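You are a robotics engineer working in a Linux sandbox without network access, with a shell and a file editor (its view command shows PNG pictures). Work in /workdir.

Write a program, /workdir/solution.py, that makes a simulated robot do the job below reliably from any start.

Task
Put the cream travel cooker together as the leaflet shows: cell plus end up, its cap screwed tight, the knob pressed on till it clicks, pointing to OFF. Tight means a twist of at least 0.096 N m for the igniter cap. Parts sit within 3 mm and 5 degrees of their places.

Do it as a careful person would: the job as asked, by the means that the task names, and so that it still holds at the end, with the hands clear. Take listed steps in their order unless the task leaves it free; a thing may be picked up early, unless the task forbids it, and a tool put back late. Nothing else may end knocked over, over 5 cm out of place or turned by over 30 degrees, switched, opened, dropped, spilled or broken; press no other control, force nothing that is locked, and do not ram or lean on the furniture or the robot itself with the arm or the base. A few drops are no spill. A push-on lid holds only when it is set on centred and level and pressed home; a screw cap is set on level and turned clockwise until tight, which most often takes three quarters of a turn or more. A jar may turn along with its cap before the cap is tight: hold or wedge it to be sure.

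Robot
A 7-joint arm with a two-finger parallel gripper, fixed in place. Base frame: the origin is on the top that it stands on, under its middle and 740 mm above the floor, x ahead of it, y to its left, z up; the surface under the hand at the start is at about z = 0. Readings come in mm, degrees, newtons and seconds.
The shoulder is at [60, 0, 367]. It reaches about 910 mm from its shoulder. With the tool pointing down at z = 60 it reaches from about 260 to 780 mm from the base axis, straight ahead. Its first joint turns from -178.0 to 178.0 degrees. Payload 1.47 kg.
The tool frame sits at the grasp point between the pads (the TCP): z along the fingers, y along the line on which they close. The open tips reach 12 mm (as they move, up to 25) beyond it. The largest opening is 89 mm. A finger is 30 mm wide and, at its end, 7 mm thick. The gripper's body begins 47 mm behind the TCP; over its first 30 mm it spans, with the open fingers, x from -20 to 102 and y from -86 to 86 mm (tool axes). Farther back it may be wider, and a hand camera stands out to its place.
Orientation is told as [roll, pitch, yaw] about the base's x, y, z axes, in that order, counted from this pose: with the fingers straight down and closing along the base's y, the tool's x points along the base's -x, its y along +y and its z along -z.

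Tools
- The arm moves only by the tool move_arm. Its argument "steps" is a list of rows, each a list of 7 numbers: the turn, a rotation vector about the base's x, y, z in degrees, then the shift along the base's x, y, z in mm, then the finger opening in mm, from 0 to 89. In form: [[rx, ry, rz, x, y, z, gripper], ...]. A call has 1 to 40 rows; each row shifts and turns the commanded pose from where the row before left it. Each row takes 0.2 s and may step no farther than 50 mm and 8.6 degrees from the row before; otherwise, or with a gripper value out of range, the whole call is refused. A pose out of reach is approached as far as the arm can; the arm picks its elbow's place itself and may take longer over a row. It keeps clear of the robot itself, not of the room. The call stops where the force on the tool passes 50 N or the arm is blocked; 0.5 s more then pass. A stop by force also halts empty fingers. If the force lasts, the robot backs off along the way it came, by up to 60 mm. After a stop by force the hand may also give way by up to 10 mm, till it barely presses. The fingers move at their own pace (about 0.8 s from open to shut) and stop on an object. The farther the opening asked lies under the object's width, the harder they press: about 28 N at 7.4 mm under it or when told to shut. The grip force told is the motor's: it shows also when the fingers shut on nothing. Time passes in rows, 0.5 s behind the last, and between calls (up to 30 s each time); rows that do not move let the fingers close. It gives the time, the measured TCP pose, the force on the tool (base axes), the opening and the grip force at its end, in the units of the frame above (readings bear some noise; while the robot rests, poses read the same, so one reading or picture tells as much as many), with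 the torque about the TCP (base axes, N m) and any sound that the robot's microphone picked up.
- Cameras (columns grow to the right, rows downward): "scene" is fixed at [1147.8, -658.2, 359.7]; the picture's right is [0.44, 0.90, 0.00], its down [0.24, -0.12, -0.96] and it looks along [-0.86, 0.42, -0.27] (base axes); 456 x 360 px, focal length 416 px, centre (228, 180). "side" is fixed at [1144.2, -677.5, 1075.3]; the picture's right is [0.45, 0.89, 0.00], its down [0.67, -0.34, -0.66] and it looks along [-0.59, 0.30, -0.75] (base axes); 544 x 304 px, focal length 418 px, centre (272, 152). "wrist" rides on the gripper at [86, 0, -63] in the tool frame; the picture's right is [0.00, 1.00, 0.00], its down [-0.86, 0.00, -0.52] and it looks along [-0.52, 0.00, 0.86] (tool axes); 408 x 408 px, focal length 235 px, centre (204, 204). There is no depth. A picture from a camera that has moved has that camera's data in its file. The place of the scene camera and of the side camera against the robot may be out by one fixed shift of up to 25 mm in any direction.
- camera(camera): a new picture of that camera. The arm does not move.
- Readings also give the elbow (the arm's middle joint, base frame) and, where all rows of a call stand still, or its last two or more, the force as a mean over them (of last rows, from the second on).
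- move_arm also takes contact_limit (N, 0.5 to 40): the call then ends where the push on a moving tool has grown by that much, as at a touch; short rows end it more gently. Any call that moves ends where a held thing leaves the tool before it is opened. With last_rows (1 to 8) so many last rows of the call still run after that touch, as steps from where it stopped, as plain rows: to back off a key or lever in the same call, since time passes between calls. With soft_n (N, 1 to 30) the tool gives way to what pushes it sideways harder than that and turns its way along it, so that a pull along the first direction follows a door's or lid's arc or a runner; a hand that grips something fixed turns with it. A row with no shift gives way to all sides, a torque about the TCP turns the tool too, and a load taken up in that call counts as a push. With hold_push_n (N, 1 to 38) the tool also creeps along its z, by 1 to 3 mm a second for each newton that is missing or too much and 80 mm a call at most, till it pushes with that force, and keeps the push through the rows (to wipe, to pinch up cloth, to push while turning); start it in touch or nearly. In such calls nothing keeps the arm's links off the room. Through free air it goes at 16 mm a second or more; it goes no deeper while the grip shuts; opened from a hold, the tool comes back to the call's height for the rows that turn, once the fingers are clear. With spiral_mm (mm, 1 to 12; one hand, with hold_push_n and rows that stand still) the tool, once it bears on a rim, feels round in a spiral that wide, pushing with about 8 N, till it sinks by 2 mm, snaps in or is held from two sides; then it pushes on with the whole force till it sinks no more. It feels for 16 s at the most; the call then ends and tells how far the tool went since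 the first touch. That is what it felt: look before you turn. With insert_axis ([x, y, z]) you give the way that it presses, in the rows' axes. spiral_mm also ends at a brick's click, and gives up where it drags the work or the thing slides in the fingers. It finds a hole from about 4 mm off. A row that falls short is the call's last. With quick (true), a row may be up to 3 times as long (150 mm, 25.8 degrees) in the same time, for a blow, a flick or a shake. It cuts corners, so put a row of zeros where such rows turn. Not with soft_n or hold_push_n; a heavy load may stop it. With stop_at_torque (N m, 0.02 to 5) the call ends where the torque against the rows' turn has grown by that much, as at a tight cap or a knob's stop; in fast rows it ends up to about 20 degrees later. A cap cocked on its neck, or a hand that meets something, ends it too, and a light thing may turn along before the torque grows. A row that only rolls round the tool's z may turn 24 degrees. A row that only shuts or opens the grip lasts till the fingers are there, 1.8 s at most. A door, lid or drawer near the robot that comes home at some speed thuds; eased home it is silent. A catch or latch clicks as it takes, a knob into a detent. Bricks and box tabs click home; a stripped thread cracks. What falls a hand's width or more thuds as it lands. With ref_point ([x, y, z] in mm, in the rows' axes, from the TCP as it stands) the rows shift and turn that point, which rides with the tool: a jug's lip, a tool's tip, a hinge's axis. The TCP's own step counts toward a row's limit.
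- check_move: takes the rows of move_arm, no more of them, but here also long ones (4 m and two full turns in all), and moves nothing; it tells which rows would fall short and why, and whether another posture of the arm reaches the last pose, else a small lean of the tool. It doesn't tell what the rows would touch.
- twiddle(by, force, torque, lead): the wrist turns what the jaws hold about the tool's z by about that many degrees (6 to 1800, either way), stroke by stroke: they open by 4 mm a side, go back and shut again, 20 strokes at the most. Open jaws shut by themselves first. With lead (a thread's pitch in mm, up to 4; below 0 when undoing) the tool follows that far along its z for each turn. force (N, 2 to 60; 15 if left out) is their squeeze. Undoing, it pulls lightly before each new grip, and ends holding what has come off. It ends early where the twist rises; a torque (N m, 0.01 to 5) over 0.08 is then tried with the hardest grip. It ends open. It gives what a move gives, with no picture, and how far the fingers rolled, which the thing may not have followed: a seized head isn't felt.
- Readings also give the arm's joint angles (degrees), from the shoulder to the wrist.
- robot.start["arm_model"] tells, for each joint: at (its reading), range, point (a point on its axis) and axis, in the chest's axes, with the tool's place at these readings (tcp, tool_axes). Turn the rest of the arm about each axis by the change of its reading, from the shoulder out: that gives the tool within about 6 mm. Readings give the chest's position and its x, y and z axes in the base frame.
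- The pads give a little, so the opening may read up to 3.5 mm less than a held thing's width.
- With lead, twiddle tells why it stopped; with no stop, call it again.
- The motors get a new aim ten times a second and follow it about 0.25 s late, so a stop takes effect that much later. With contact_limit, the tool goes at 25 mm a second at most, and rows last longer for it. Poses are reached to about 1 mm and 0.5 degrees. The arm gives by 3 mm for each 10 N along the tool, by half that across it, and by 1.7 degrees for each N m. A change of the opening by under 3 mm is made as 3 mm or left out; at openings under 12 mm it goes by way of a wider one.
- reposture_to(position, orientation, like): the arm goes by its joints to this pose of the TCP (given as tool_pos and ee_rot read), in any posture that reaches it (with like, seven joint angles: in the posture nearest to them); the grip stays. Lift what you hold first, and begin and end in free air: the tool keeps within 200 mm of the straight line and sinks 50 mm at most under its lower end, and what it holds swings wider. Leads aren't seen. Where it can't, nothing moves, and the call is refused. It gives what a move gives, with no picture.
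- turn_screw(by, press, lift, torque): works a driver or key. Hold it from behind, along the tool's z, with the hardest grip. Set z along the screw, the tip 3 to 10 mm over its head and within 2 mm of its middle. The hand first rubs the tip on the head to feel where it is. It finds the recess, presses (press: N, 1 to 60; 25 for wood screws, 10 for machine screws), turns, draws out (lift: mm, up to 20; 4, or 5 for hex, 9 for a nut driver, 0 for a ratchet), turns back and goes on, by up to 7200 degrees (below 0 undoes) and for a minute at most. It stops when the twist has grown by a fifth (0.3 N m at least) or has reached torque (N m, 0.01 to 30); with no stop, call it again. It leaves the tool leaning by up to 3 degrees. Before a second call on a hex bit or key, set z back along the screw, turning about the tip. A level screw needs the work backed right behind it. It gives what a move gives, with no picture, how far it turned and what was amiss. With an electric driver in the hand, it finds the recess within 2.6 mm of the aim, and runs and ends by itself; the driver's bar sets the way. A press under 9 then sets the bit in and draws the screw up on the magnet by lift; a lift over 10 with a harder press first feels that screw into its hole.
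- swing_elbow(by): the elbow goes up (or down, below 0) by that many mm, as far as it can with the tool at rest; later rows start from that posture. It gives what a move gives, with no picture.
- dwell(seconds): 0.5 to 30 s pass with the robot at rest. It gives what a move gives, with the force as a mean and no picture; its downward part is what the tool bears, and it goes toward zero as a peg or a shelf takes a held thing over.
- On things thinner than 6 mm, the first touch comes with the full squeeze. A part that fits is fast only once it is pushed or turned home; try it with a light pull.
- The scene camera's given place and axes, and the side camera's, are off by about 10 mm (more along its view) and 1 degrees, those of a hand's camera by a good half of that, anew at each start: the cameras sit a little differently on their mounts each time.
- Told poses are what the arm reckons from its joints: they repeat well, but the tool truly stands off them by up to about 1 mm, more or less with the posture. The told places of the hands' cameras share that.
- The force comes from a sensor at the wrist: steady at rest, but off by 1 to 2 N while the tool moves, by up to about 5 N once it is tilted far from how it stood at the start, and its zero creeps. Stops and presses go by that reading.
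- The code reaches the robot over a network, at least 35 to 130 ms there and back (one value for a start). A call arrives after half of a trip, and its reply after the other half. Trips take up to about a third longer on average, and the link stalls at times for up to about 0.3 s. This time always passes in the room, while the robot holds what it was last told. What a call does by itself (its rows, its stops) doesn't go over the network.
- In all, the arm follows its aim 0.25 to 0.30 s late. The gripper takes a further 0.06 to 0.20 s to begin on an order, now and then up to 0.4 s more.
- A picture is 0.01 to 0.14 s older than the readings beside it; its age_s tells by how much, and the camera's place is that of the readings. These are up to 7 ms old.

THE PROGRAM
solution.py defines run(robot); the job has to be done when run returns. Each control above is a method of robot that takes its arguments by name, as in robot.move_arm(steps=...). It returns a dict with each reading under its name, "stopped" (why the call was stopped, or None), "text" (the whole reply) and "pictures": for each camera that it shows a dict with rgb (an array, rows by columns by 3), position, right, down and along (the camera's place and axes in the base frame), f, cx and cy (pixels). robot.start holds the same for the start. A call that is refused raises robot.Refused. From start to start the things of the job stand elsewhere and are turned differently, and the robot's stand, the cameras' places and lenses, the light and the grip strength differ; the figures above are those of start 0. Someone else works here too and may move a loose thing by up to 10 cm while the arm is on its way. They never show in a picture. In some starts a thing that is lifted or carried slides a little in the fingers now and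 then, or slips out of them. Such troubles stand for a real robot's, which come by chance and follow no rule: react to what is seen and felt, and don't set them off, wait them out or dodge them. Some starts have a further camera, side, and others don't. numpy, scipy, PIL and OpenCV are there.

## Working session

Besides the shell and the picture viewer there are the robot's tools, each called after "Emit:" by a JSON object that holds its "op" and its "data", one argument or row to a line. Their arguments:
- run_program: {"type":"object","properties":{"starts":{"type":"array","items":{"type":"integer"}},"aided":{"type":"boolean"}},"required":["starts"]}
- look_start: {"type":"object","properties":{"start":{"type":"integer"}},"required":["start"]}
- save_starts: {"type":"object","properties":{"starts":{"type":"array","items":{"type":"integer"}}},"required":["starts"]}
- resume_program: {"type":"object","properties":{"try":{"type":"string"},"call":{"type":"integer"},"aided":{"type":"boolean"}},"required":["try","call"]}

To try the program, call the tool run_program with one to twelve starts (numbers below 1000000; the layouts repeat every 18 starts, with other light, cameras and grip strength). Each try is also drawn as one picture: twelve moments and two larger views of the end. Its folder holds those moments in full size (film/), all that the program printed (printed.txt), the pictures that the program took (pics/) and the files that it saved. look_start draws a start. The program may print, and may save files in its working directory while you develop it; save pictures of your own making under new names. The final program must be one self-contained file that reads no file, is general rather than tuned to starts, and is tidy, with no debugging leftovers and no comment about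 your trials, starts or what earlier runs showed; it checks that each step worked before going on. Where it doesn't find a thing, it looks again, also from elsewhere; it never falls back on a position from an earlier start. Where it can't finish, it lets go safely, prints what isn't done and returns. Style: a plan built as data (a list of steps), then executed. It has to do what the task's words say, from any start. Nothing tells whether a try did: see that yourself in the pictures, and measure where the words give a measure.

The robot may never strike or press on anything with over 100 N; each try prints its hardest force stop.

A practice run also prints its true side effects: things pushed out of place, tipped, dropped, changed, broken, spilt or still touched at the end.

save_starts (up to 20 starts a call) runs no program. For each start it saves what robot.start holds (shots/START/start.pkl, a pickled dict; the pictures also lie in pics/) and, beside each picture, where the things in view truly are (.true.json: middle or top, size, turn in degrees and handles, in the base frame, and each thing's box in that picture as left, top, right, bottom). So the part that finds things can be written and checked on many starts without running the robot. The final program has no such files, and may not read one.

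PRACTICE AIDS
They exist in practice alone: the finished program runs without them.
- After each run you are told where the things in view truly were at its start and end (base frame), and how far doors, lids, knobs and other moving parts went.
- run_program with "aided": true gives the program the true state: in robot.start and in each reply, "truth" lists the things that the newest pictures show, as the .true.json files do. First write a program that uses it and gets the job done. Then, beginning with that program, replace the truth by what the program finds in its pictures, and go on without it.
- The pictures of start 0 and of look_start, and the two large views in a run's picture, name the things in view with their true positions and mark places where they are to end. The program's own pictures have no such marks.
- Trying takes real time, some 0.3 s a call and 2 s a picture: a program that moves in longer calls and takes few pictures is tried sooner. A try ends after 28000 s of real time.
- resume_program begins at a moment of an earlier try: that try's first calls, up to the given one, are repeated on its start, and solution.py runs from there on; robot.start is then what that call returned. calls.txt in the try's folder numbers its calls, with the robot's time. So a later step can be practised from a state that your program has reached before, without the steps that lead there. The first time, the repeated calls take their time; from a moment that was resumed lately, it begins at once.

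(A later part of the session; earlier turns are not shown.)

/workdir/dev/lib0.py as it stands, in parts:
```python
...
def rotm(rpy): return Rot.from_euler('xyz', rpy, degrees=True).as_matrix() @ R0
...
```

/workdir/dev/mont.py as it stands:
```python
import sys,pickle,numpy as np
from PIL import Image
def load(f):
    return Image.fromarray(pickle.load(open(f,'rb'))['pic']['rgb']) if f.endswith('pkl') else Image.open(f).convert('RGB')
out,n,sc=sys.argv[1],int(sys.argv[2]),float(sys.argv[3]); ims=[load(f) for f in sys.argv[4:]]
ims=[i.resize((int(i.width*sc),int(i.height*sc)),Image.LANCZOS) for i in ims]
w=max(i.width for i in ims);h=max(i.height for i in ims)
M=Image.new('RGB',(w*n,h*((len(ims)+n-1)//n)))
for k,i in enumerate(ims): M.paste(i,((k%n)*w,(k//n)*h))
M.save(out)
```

View /tmp/a.png

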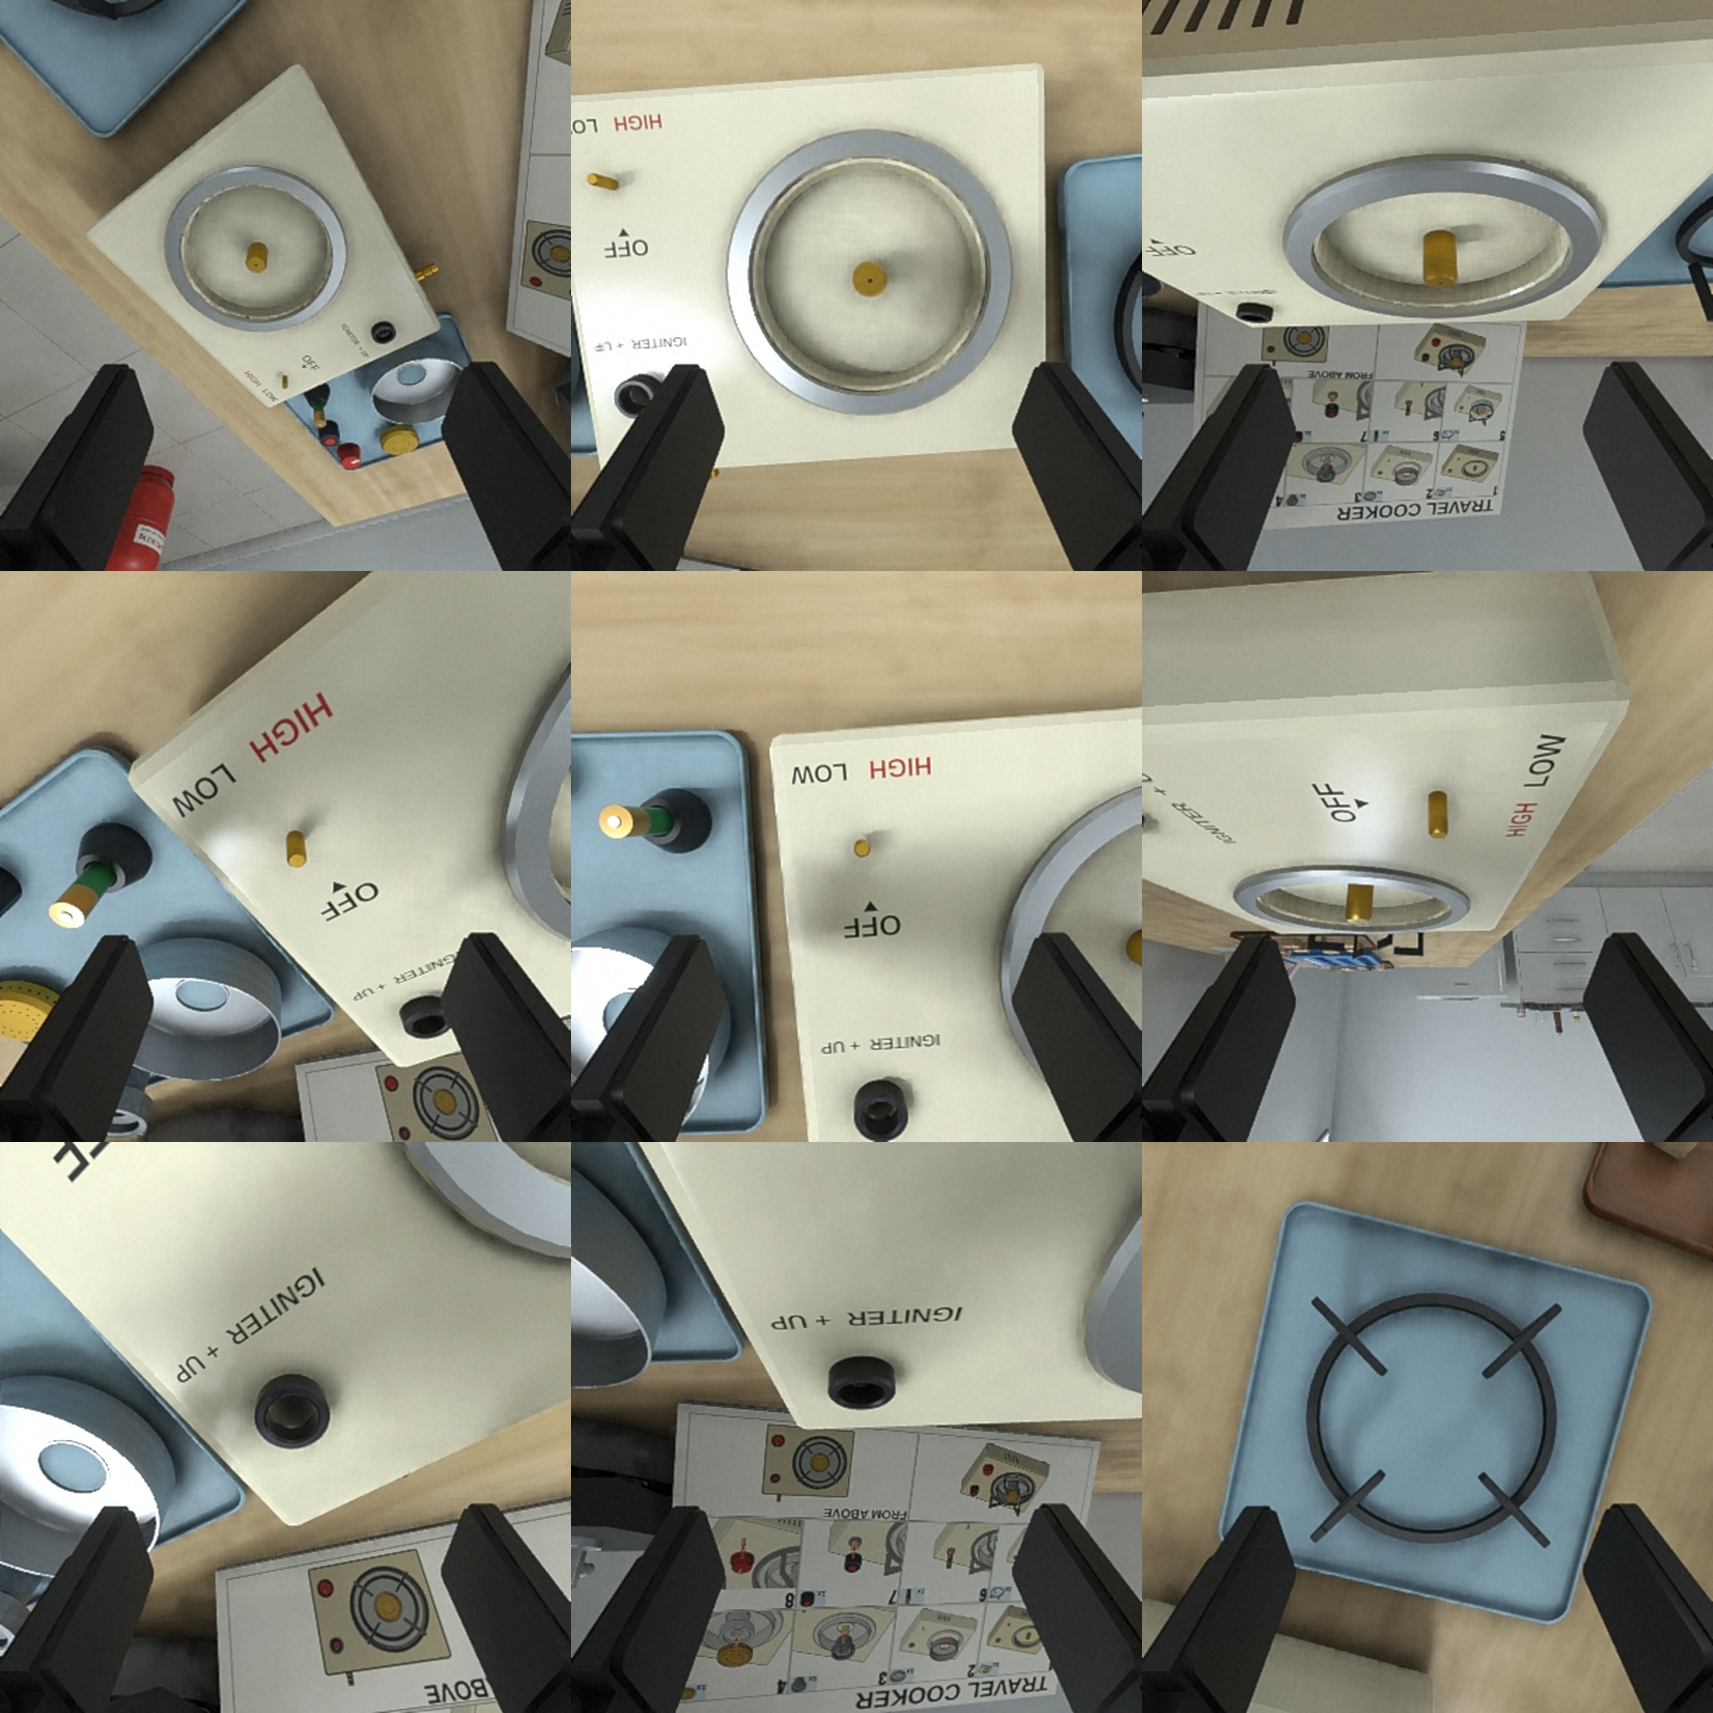

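View /tmp/b.png

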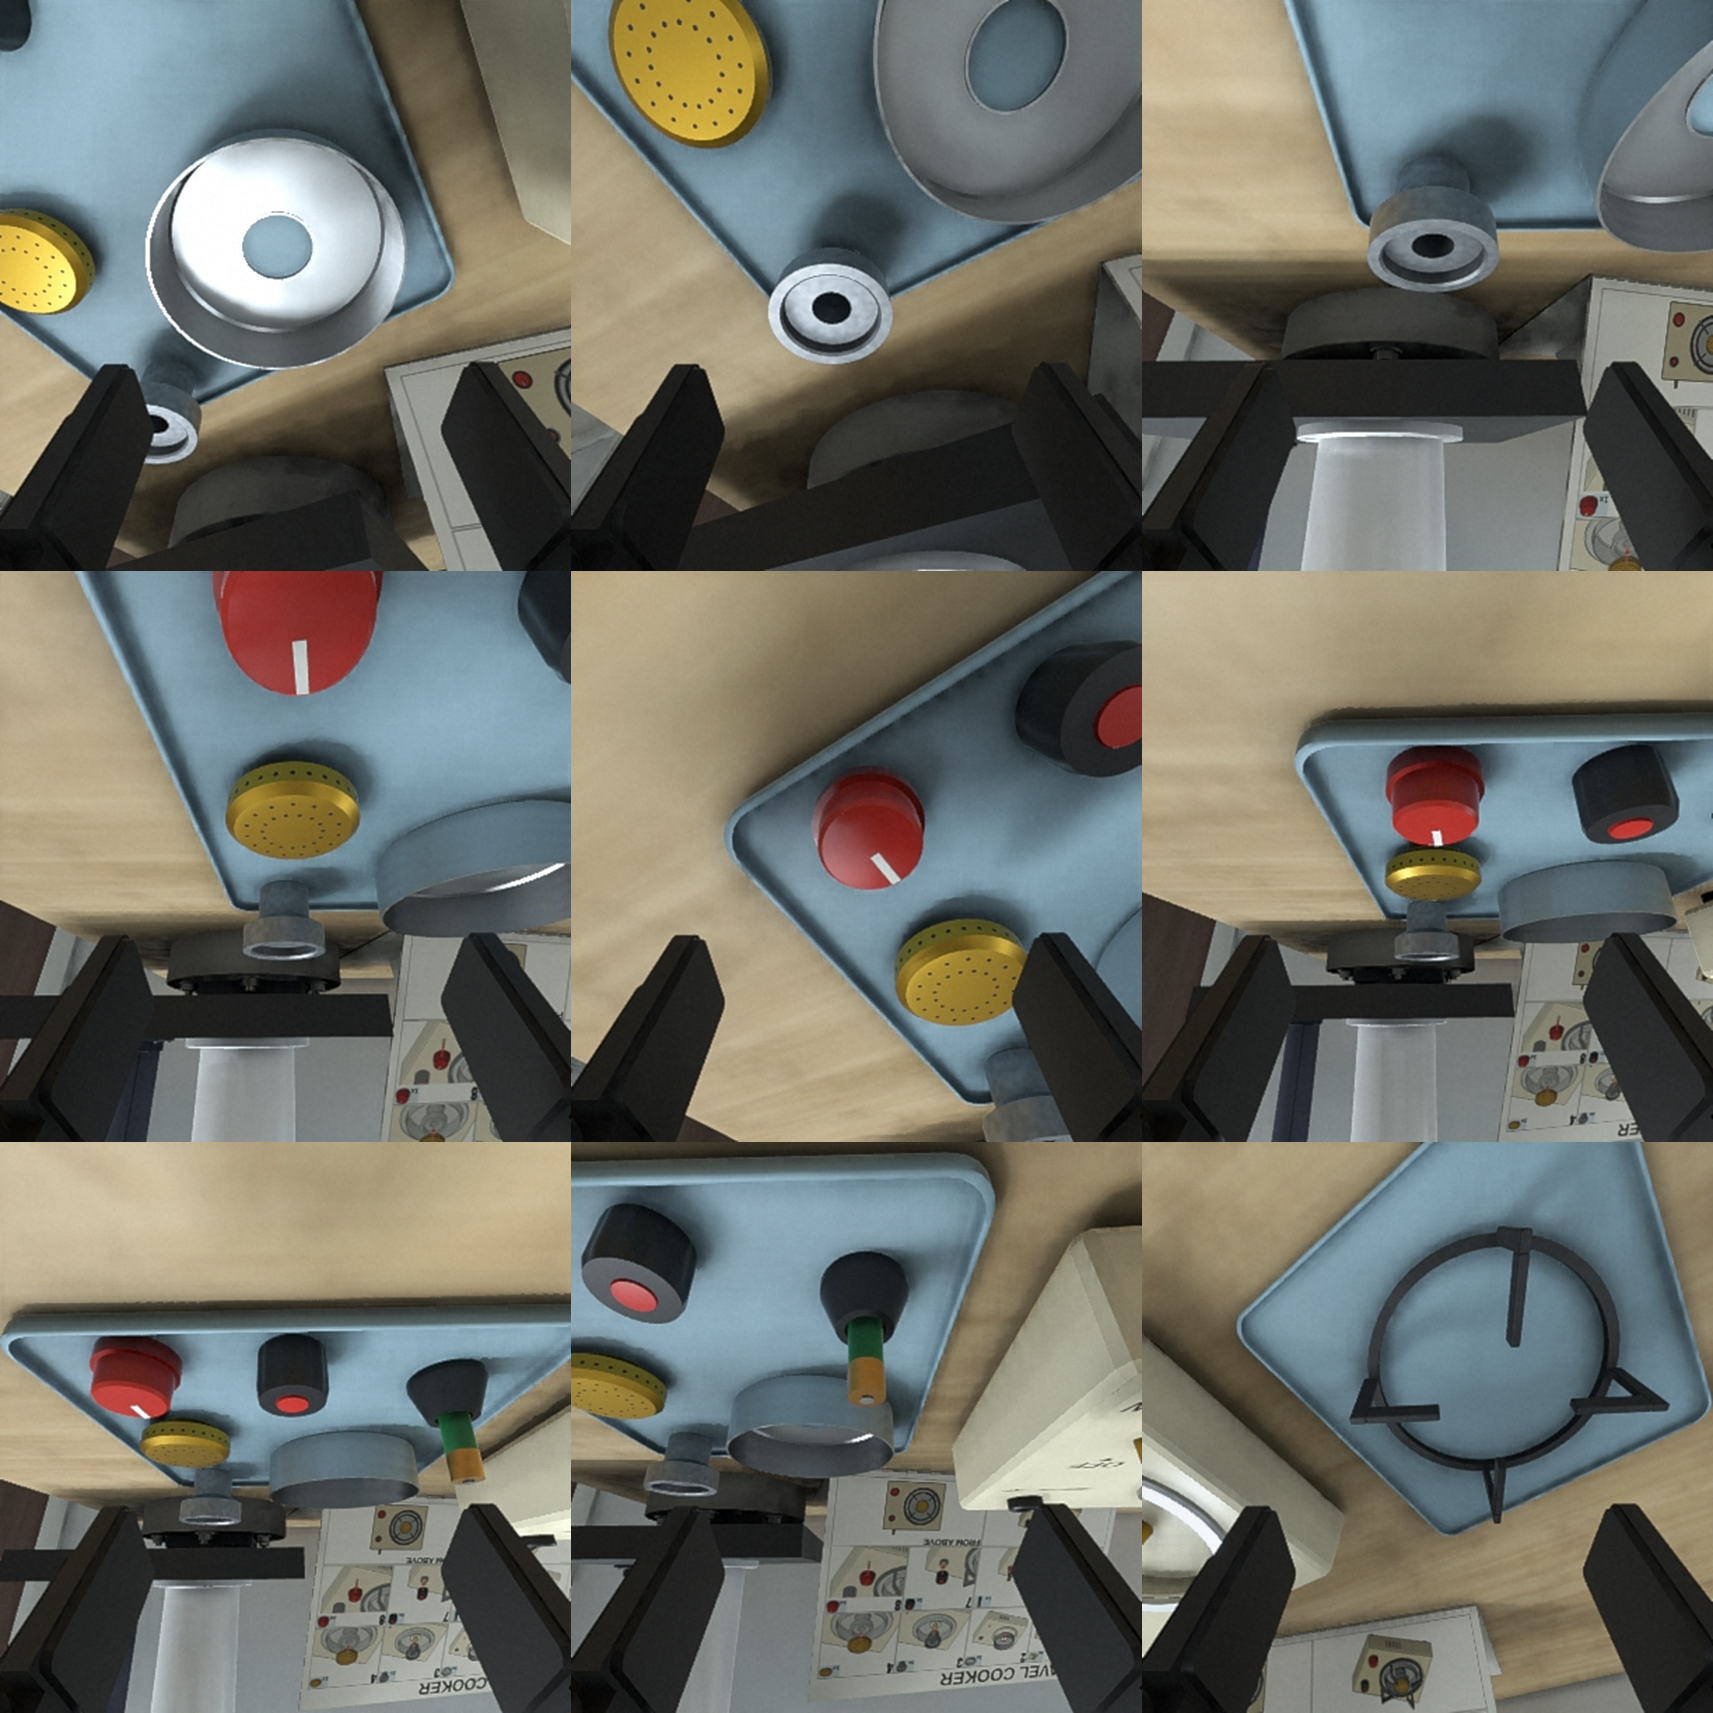

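```bash
cd /workdir; cat > /tmp/a.py <<'E'
import sys; sys.path.insert(0,'dev')
from lib0 import *
np.set_printoptions(precision=2,suppress=True)
for s in range(18):
    st=pickle.load(open(f'shots/{s}/start.pkl','rb')); w=st['pictures']['wrist']; R=rotm(st['ee_rot'])
    print(s,R.T@(np.array(w['position'])-st['tool_pos']),R.T@w['right'],R.T@w['along'],w['f'],w['cx'],st['chest position'],st['arm_model']['point'][0],st['pictures']['scene']['position'])
print(w.keys())
E
python3 /tmp/a.py; python3 dev/mont.py /tmp/a.png 6 0.7 shots/{0..17}/pics/000_wrist.png; python3 -c "import cv2,scipy,numpy;print(cv2.__version__,scipy.__version__,numpy.__version__)"; pip list 2>/dev/null | head -30
```

```text
0 [ 87.02   0.59 -63.5 ] [-0.  1.  0.] [-0.52 -0.    0.86] 235.0 204.0 [-0.0, -0.0, 367.1] [60.0, 0.0, 0.0] [1147.8 -658.2  359.7]
1 [ 85.41   0.7  -63.75] [-0.  1.  0.] [-0.52 -0.    0.86] 235.0 204.0 [0.2, -0.2, 367.1] [60.0, 0.0, 0.0] [1342.8 -415.3  509.4]
2 [ 86.5   0.9 -63.5] [-0.  1. -0.] [-0.52 -0.    0.86] 235.0 204.0 [0.0, -0.0, 367.1] [60.0, 0.0, 0.0] [986.9 646.7 439.2]
3 [ 86.41   1.15 -63.45] [0. 1. 0.] [-0.52  0.    0.86] 235.0 204.0 [-0.2, -0.1, 366.9] [60.0, 0.0, 0.0] [1194.1 -659.5  332.7]
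4 [ 86.7   1.1 -63.5] [-0.  1.  0.] [-0.52 -0.    0.86] 235.0 204.0 [-0.0, -0.0, 367.1] [60.0, 0.0, 0.0] [1471.8 -121.7  361.7]
5 [ 85.71  -0.95 -63.45] [0. 1. 0.] [-0.52  0.    0.86] 235.0 204.0 [-0.0, -0.0, 367.0] [60.0, 0.0, 0.0] [1364.4 -486.3  494.3]
6 [ 87.   -0.7 -63.3] [-0.  1.  0.] [-0.52 -0.    0.86] 235.0 204.0 [0.0, 0.1, 367.0] [60.0, 0.0, 0.0] [996.9 293.7 424.3]
7 [ 86.9   -0.85 -63.7 ] [-0.  1.  0.] [-0.52 -0.    0.86] 235.0 204.0 [0.1, 0.0, 366.9] [60.0, 0.0, 0.0] [984.7  96.7 480.2]
8 [ 86.59  -1.5  -63.35] [-0.  1. -0.] [-0.52 -0.    0.86] 235.0 204.0 [0.1, 0.2, 367.0] [60.0, 0.0, 0.0] [1382.8   90.   376.5]
9 [ 86.8  -1.2 -63.5] [-0.  1.  0.] [-0.52 -0.    0.86] 235.0 204.0 [0.1, 0.0, 367.0] [60.0, 0.0, 0.0] [  927.9 -1012.9   472.8]
10 [ 84.7   -0.15 -63.5 ] [ 0.  1. -0.] [-0.52  0.    0.86] 235.0 204.0 [0.0, 0.1, 366.9] [60.0, 0.0, 0.0] [1041.2   99.1  390. ]
11 [ 86.21   0.85 -63.05] [-0.  1. -0.] [-0.52  0.    0.85] 235.0 204.0 [-0.0, 0.0, 366.8] [60.0, 0.0, 0.0] [651.9 403.5 394.8]
12 [ 87.    -0.85 -63.3 ] [ 0.  1. -0.] [-0.52  0.    0.86] 235.0 204.0 [-0.1, 0.0, 366.9] [60.0, 0.0, 0.0] [1060.5   -0.5  520.1]
13 [ 87.3   -0.41 -63.4 ] [ 0.  1. -0.] [-0.52  0.    0.86] 235.0 204.0 [-0.1, -0.1, 366.9] [60.0, 0.0, 0.0] [870.2 241.7 465.5]
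14 [ 87.     0.25 -63.5 ] [0. 1. 0.] [-0.52 -0.    0.86] 235.0 204.0 [-0.1, 0.0, 367.0] [60.0, 0.0, 0.0] [1006.8 -887.8  379.3]
15 [ 85.5   -0.85 -63.5 ] [-0.  1.  0.] [-0.52 -0.    0.86] 235.0 204.0 [-0.0, 0.1, 367.2] [60.0, 0.0, 0.0] [793.3 400.3 541. ]
16 [ 85.2  -0.8 -63.2] [ 0.  1. -0.] [-0.52  0.    0.86] 235.0 204.0 [0.0, 0.1, 367.0] [60.0, 0.0, 0.0] [583.2 708.2 510.9]
17 [ 87.4    0.21 -63.4 ] [ 0.  1. -0.] [-0.52  0.    0.86] 235.0 204.0 [0.1, 0.2, 366.9] [60.0, 0.0, 0.0] [1111.7 -685.9  370.1]
dict_keys(['position', 'right', 'down', 'along', 'f', 'cx', 'cy', 'age_s', 'rgb'])
4.12.0 1.16.1 2.3.5
```

View /tmp/a.png

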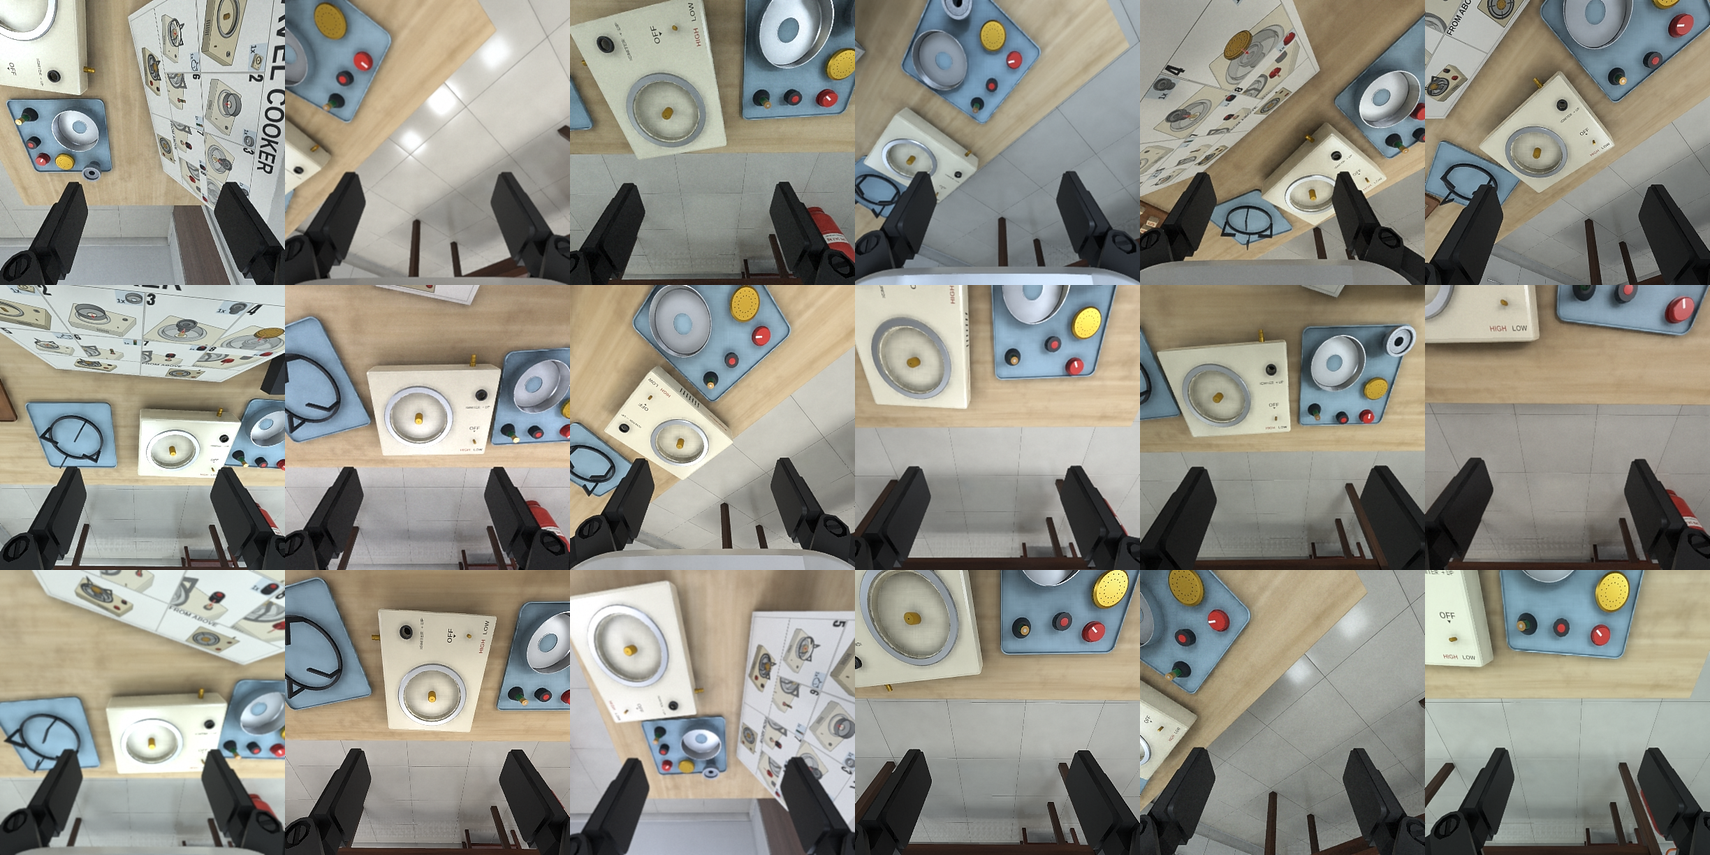

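Emit:
{"op": "save_starts", "data": {
  "starts": [18,19,20,21,22,23,24,25,26,27,28,29,30,31,32,33,34,35]
}}

```text
shots/18: start.pkl, pics/000_scene.true.json, pics/000_wrist.true.json, pics/000_side.true.json
start 19: the simulator could not run this start; take another
shots/20: start.pkl, pics/000_scene.true.json, pics/000_wrist.true.json, pics/000_side.true.json
shots/21: start.pkl, pics/000_scene.true.json, pics/000_wrist.true.json, pics/000_side.true.json
shots/22: start.pkl, pics/000_scene.true.json, pics/000_wrist.true.json, pics/000_side.true.json
shots/23: start.pkl, pics/000_scene.true.json, pics/000_wrist.true.json, pics/000_side.true.json
shots/24: start.pkl, pics/000_scene.true.json, pics/000_wrist.true.json, pics/000_side.true.json
shots/25: start.pkl, pics/000_scene.true.json, pics/000_wrist.true.json, pics/000_side.true.json
shots/26: start.pkl, pics/000_scene.true.json, pics/000_wrist.true.json, pics/000_side.true.json
shots/27: start.pkl, pics/000_scene.true.json, pics/000_wrist.true.json, pics/000_side.true.json
shots/28: start.pkl, pics/000_scene.true.json, pics/000_wrist.true.json, pics/000_side.true.json
shots/29: start.pkl, pics/000_scene.true.json, pics/000_wrist.true.json, pics/000_side.true.json
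shots/30: start.pkl, pics/000_scene.true.json, pics/000_wrist.true.json, pics/000_side.true.json
shots/31: start.pkl, pics/000_scene.true.json, pics/000_wrist.true.json, pics/000_side.true.json
shots/32: start.pkl, pics/000_scene.true.json, pics/000_wrist.true.json, pics/000_side.true.json
shots/33: start.pkl, pics/000_scene.true.json, pics/000_wrist.true.json, pics/000_side.true.json
shots/34: start.pkl, pics/000_scene.true.json, pics/000_wrist.true.json, pics/000_side.true.json
shots/35: start.pkl, pics/000_scene.true.json, pics/000_wrist.true.json, pics/000_side.true.json
```

```bash
cd /workdir; cat > dev/rough.py <<'E'
import pickle,numpy as np,cv2
from scipy.spatial.transform import Rotation as Rot
from scipy.optimize import least_squares
np.set_printoptions(precision=2,suppress=True)
d='runs/005_start10/'
def cam(n,c):
    p=pickle.load(open(d+n+'.pkl','rb'))['pic']; R=np.array([p['right'],p['down'],p['along']]).T
    return np.array(p['position'])+R@c[:3], R@Rot.from_rotvec(c[3:6],degrees=True).as_matrix(), p['rgb']
obs=[('cooker_0','jet',258,265),('cooker_0','tube',384,334),('well_s180_25','jet',870,280),('well_s180_25','stem',592,179),('well_s180_25','tri',623.5,229),
('well_s180_-35','jet',1440,281),('stem_1','stem',297,861),('stem_1','tri',335,882),('stem_1','cell',66,916),('stem_s180_25','stem',862,849),('stem_s180_25','tri',869,901),('stem_s180_25','tube',881,1117),('stem_s180_25','cell',613,821),
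('stem_s270_-35','stem',1438,834),('stem_s270_-35','tri',1369,804),('tube_1','tube',292,1417),('tube_s180_-35','tube',861,1391),('cell_s180_-35','cell',867,1400),('well_s180_-35','tube',1255,317)]
names=['jet','tube','stem','tri','cell']
P={o[0]:pickle.load(open(d+o[0]+'.pkl','rb'))['pic'] for o in obs}
def res(x):
    r=[]
    for n,k,u,v in obs:
        p=P[n];R=np.array([p['right'],p['down'],p['along']]).T;C=np.array(p['position'])+R@x[:3];R=R@Rot.from_rotvec(x[3:6],degrees=True).as_matrix()
        q=R.T@(x[6+3*names.index(k):][:3]-C); r+=list(235*q[:2]/q[2]+204-np.array([u%571,v%571])/1.4)
    return np.array(r)
if __name__=='__main__':
    s=least_squares(res,np.r_[np.zeros(6),335,-425,80,275,-305,80,390,-297,80,360,-297,66,397,-190,58]); print(s.x[:6],s.x[6:].reshape(-1,3),s.fun.std())
    J=s.x[6:9];a=np.radians(94);U=np.array([[np.cos(a),np.sin(a),0],[-np.sin(a),np.cos(a),0],[0,0,1]])
    print((s.x[6:].reshape(-1,3)-[J[0],J[1],0])@U.T, U@(np.array([324,-397,0])-J))
    np.save('dev/cal10.npy',s.x[:6])
E
python3 dev/rough.py
```

```text
[-4.37  2.56 12.16 -0.23  0.24  0.3 ] [[ 337.69 -428.22   79.5 ]
 [ 274.19 -303.3    76.84]
 [ 386.96 -295.68   84.63]
 [ 364.7  -299.32   71.34]
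 [ 397.74 -190.05   58.83]] 0.367012124539104
[[  0.     0.    79.5 ]
 [129.05  54.63  76.84]
 [128.78 -58.4   84.63]
 [126.71 -35.93  71.34]
 [233.4  -76.52  58.83]] [ 32.1   11.48 -79.5 ]
```

```bash
cd /workdir; cat > dev/scan.py <<'E'
import sys; sys.path.insert(0,'dev')
from rough import *
import glob,os
from scipy.ndimage import map_coordinates, maximum_filter
c=np.load('dev/cal10.npy')
def grad(n):
    C,R,im=cam(n,c); im=np.log(im.astype(np.float32)+12); im=cv2.GaussianBlur(im,(0,0),0.5)
    return C,R,cv2.Sobel(im,-1,1,0)/8,cv2.Sobel(im,-1,0,1)/8
def scan(vs,xy,rs,zs):
    a=np.linspace(0,2*np.pi,72,endpoint=False); r,z,a=np.meshgrid(rs,zs,a); S=0;N=0
    P=np.stack([xy[0]+r*np.cos(a),xy[1]+r*np.sin(a),z],-1); T=np.stack([-np.sin(a),np.cos(a),0*a],-1)
    for C,R,gx,gy in vs:
        q=(P-C)@R; u=235*q[...,:2]/q[...,2:]+203.5; q=(P+T*.1-C)@R; t=235*q[...,:2]/q[...,2:]+203.5-u; t/=np.linalg.norm(t,axis=-1,keepdims=True)
        m=u.reshape(len(zs),-1,2).astype(np.float32)
        g=cv2.remap(gx,m,None,1).reshape(*r.shape,3)*t[...,1:]-cv2.remap(gy,m,None,1).reshape(*r.shape,3)*t[...,:1]
        g=np.linalg.norm(g,axis=-1); S=S+(g/(g+.15)).mean(-1)
    return S/len(vs)
if __name__=='__main__':
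  out=[]
  for name,xy,rr,zz,extra in (('well',(337.7,-428.2),(52,92),(36,86),[]),('well',(337.7,-428.2),(0,30),(36,86),[]),('tube',(274.2,-303.3),(0,20),(36,86),[]),('stem',(387,-295.7),(0,15),(40,90),[]),('bowl',(273,-155),(10,70),(0,50),['burner_2','burner_1','crown_s180_-30','cell_s180_-35']),('burner',(225,-38),(0,35),(2,52),[]),('crown',(334,-42),(0,35),(0,50),[]),('knob',(416,-41),(0,25),(0,50),[]),('cap',(418,-111),(0,25),(0,50),[]),('cell',(397,-190),(0,25),(2,62),[])):
    vs=[grad(os.path.basename(f)[:-4]) for f in glob.glob(d+name+'_*.pkl')]+[grad(e) for e in extra]
    best=max(((np.sort(scan(vs,(xy[0]+i,xy[1]+j),np.arange(*rr,.7),np.arange(*zz,1.)).ravel())[-4:].sum(),i,j) for i in np.arange(-1.5,1.6,.5) for j in np.arange(-1.5,1.6,.5)))
    rs=np.arange(*rr,.2);zs=np.arange(*zz,.2);S=scan(vs,(xy[0]+best[1],xy[1]+best[2]),rs,zs)
    pk=np.argwhere((S==maximum_filter(S,9)));pk=sorted(pk,key=lambda p:-S[tuple(p)])[:10]
    print(name,best[1:],' '.join('(%.1f,%.1f:%.2f)'%(rs[j],zs[i],S[i,j]) for i,j in pk))
E
python3 dev/scan.py; python3 - <<'E'
import pickle,cv2,numpy as np
d='/workdir/runs/005_start10/'
L=[('stem_s180_25',208,196,20),('stem_0',204,204,30),('stem_2',204,204,30),('stem_s180_-35',204,180,30),('well_s180_25',290,150,50),('crown_s180_-30',208,170,55),('cap_0',204,195,45),('burner_s180_-30',208,160,55)]
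o=[cv2.resize(pickle.load(open(d+n+'.pkl','rb'))['pic']['rgb'][v-h:v+h,u-h:u+h,::-1],(360,360),interpolation=cv2.INTER_CUBIC) for n,u,v,h in L]
cv2.imwrite('/tmp/a.png',np.vstack([np.hstack(o[:4]),np.hstack(o[4:])]))
E
```

```text
well (np.float64(0.5), np.float64(-0.5)) (62.2,71.2:0.53) (63.2,76.0:0.49) (75.4,74.0:0.48) (60.6,69.6:0.47) (73.6,76.0:0.45) (61.6,78.6:0.44) (62.8,67.6:0.43) (59.0,80.4:0.41) (60.8,55.0:0.40) (58.0,77.4:0.35)
well (np.float64(0.0), np.float64(-0.5)) (0.8,81.6:0.67) (8.8,77.8:0.55) (7.4,81.0:0.54) (8.8,54.6:0.53) (9.4,67.4:0.47) (9.4,64.4:0.46) (0.0,68.2:0.41) (0.0,36.0:0.37) (4.0,85.8:0.31) (13.4,68.2:0.30)
tube (np.float64(0.5), np.float64(-0.5)) (0.0,84.4:0.70) (11.2,78.2:0.67) (0.0,44.4:0.67) (11.6,72.2:0.58) (12.4,75.8:0.58) (7.6,78.4:0.57) (0.0,63.0:0.54) (10.2,68.2:0.53) (2.0,48.0:0.47) (6.2,74.2:0.45)
stem (np.float64(0.0), np.float64(0.0)) (2.8,84.2:0.60) (2.8,71.2:0.58) (3.2,74.6:0.51) (3.2,76.2:0.51) (0.0,65.2:0.43) (0.0,88.2:0.32) (1.6,62.6:0.25) (0.0,59.4:0.15) (1.2,54.2:0.15) (1.0,55.6:0.15)
bowl (np.float64(1.0), np.float64(-0.5)) (59.0,39.0:0.53) (19.6,7.2:0.40) (57.2,5.6:0.38) (58.8,3.6:0.38) (59.6,7.0:0.37) (56.2,8.8:0.36) (10.6,25.0:0.27) (13.6,20.2:0.26) (15.0,17.2:0.25) (26.8,48.0:0.21)
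burner (np.float64(1.0), np.float64(0.5)) (9.2,43.6:0.85) (22.4,49.4:0.64) (28.0,51.6:0.61) (0.0,28.2:0.59) (21.0,44.8:0.56) (2.4,26.4:0.49) (0.0,22.0:0.44) (27.8,35.2:0.44) (25.6,44.6:0.41) (0.0,49.4:0.41)
crown (np.float64(1.0), np.float64(0.5)) (28.8,21.2:0.65) (25.0,25.2:0.57) (0.0,44.0:0.41) (31.6,15.6:0.40) (28.8,12.6:0.38) (29.4,14.4:0.37) (22.0,30.6:0.33) (13.8,25.2:0.32) (27.6,6.2:0.32) (30.6,10.4:0.32)
knob (np.float64(-1.5), np.float64(-1.5)) (0.0,27.4:0.68) (2.2,32.6:0.41) (0.0,44.8:0.41) (17.4,1.6:0.39) (0.0,33.4:0.38) (18.0,25.6:0.38) (18.2,11.2:0.37) (16.0,4.2:0.37) (19.4,17.8:0.36) (18.2,6.2:0.35)
cap (np.float64(1.5), np.float64(0.0)) (6.6,31.0:0.68) (14.4,29.4:0.65) (0.0,49.6:0.51) (0.0,19.6:0.50) (15.4,5.6:0.44) (0.0,41.2:0.43) (16.6,10.6:0.42) (9.4,37.2:0.41) (13.6,0.0:0.40) (3.2,45.8:0.40)
cell (np.float64(1.0), np.float64(-0.5)) (2.6,59.8:0.63) (19.0,8.6:0.60) (19.2,6.6:0.59) (7.0,58.4:0.57) (8.4,27.6:0.53) (0.0,56.0:0.53) (8.0,32.6:0.48) (1.6,57.6:0.47) (6.8,44.4:0.47) (0.0,4.0:0.47)
```

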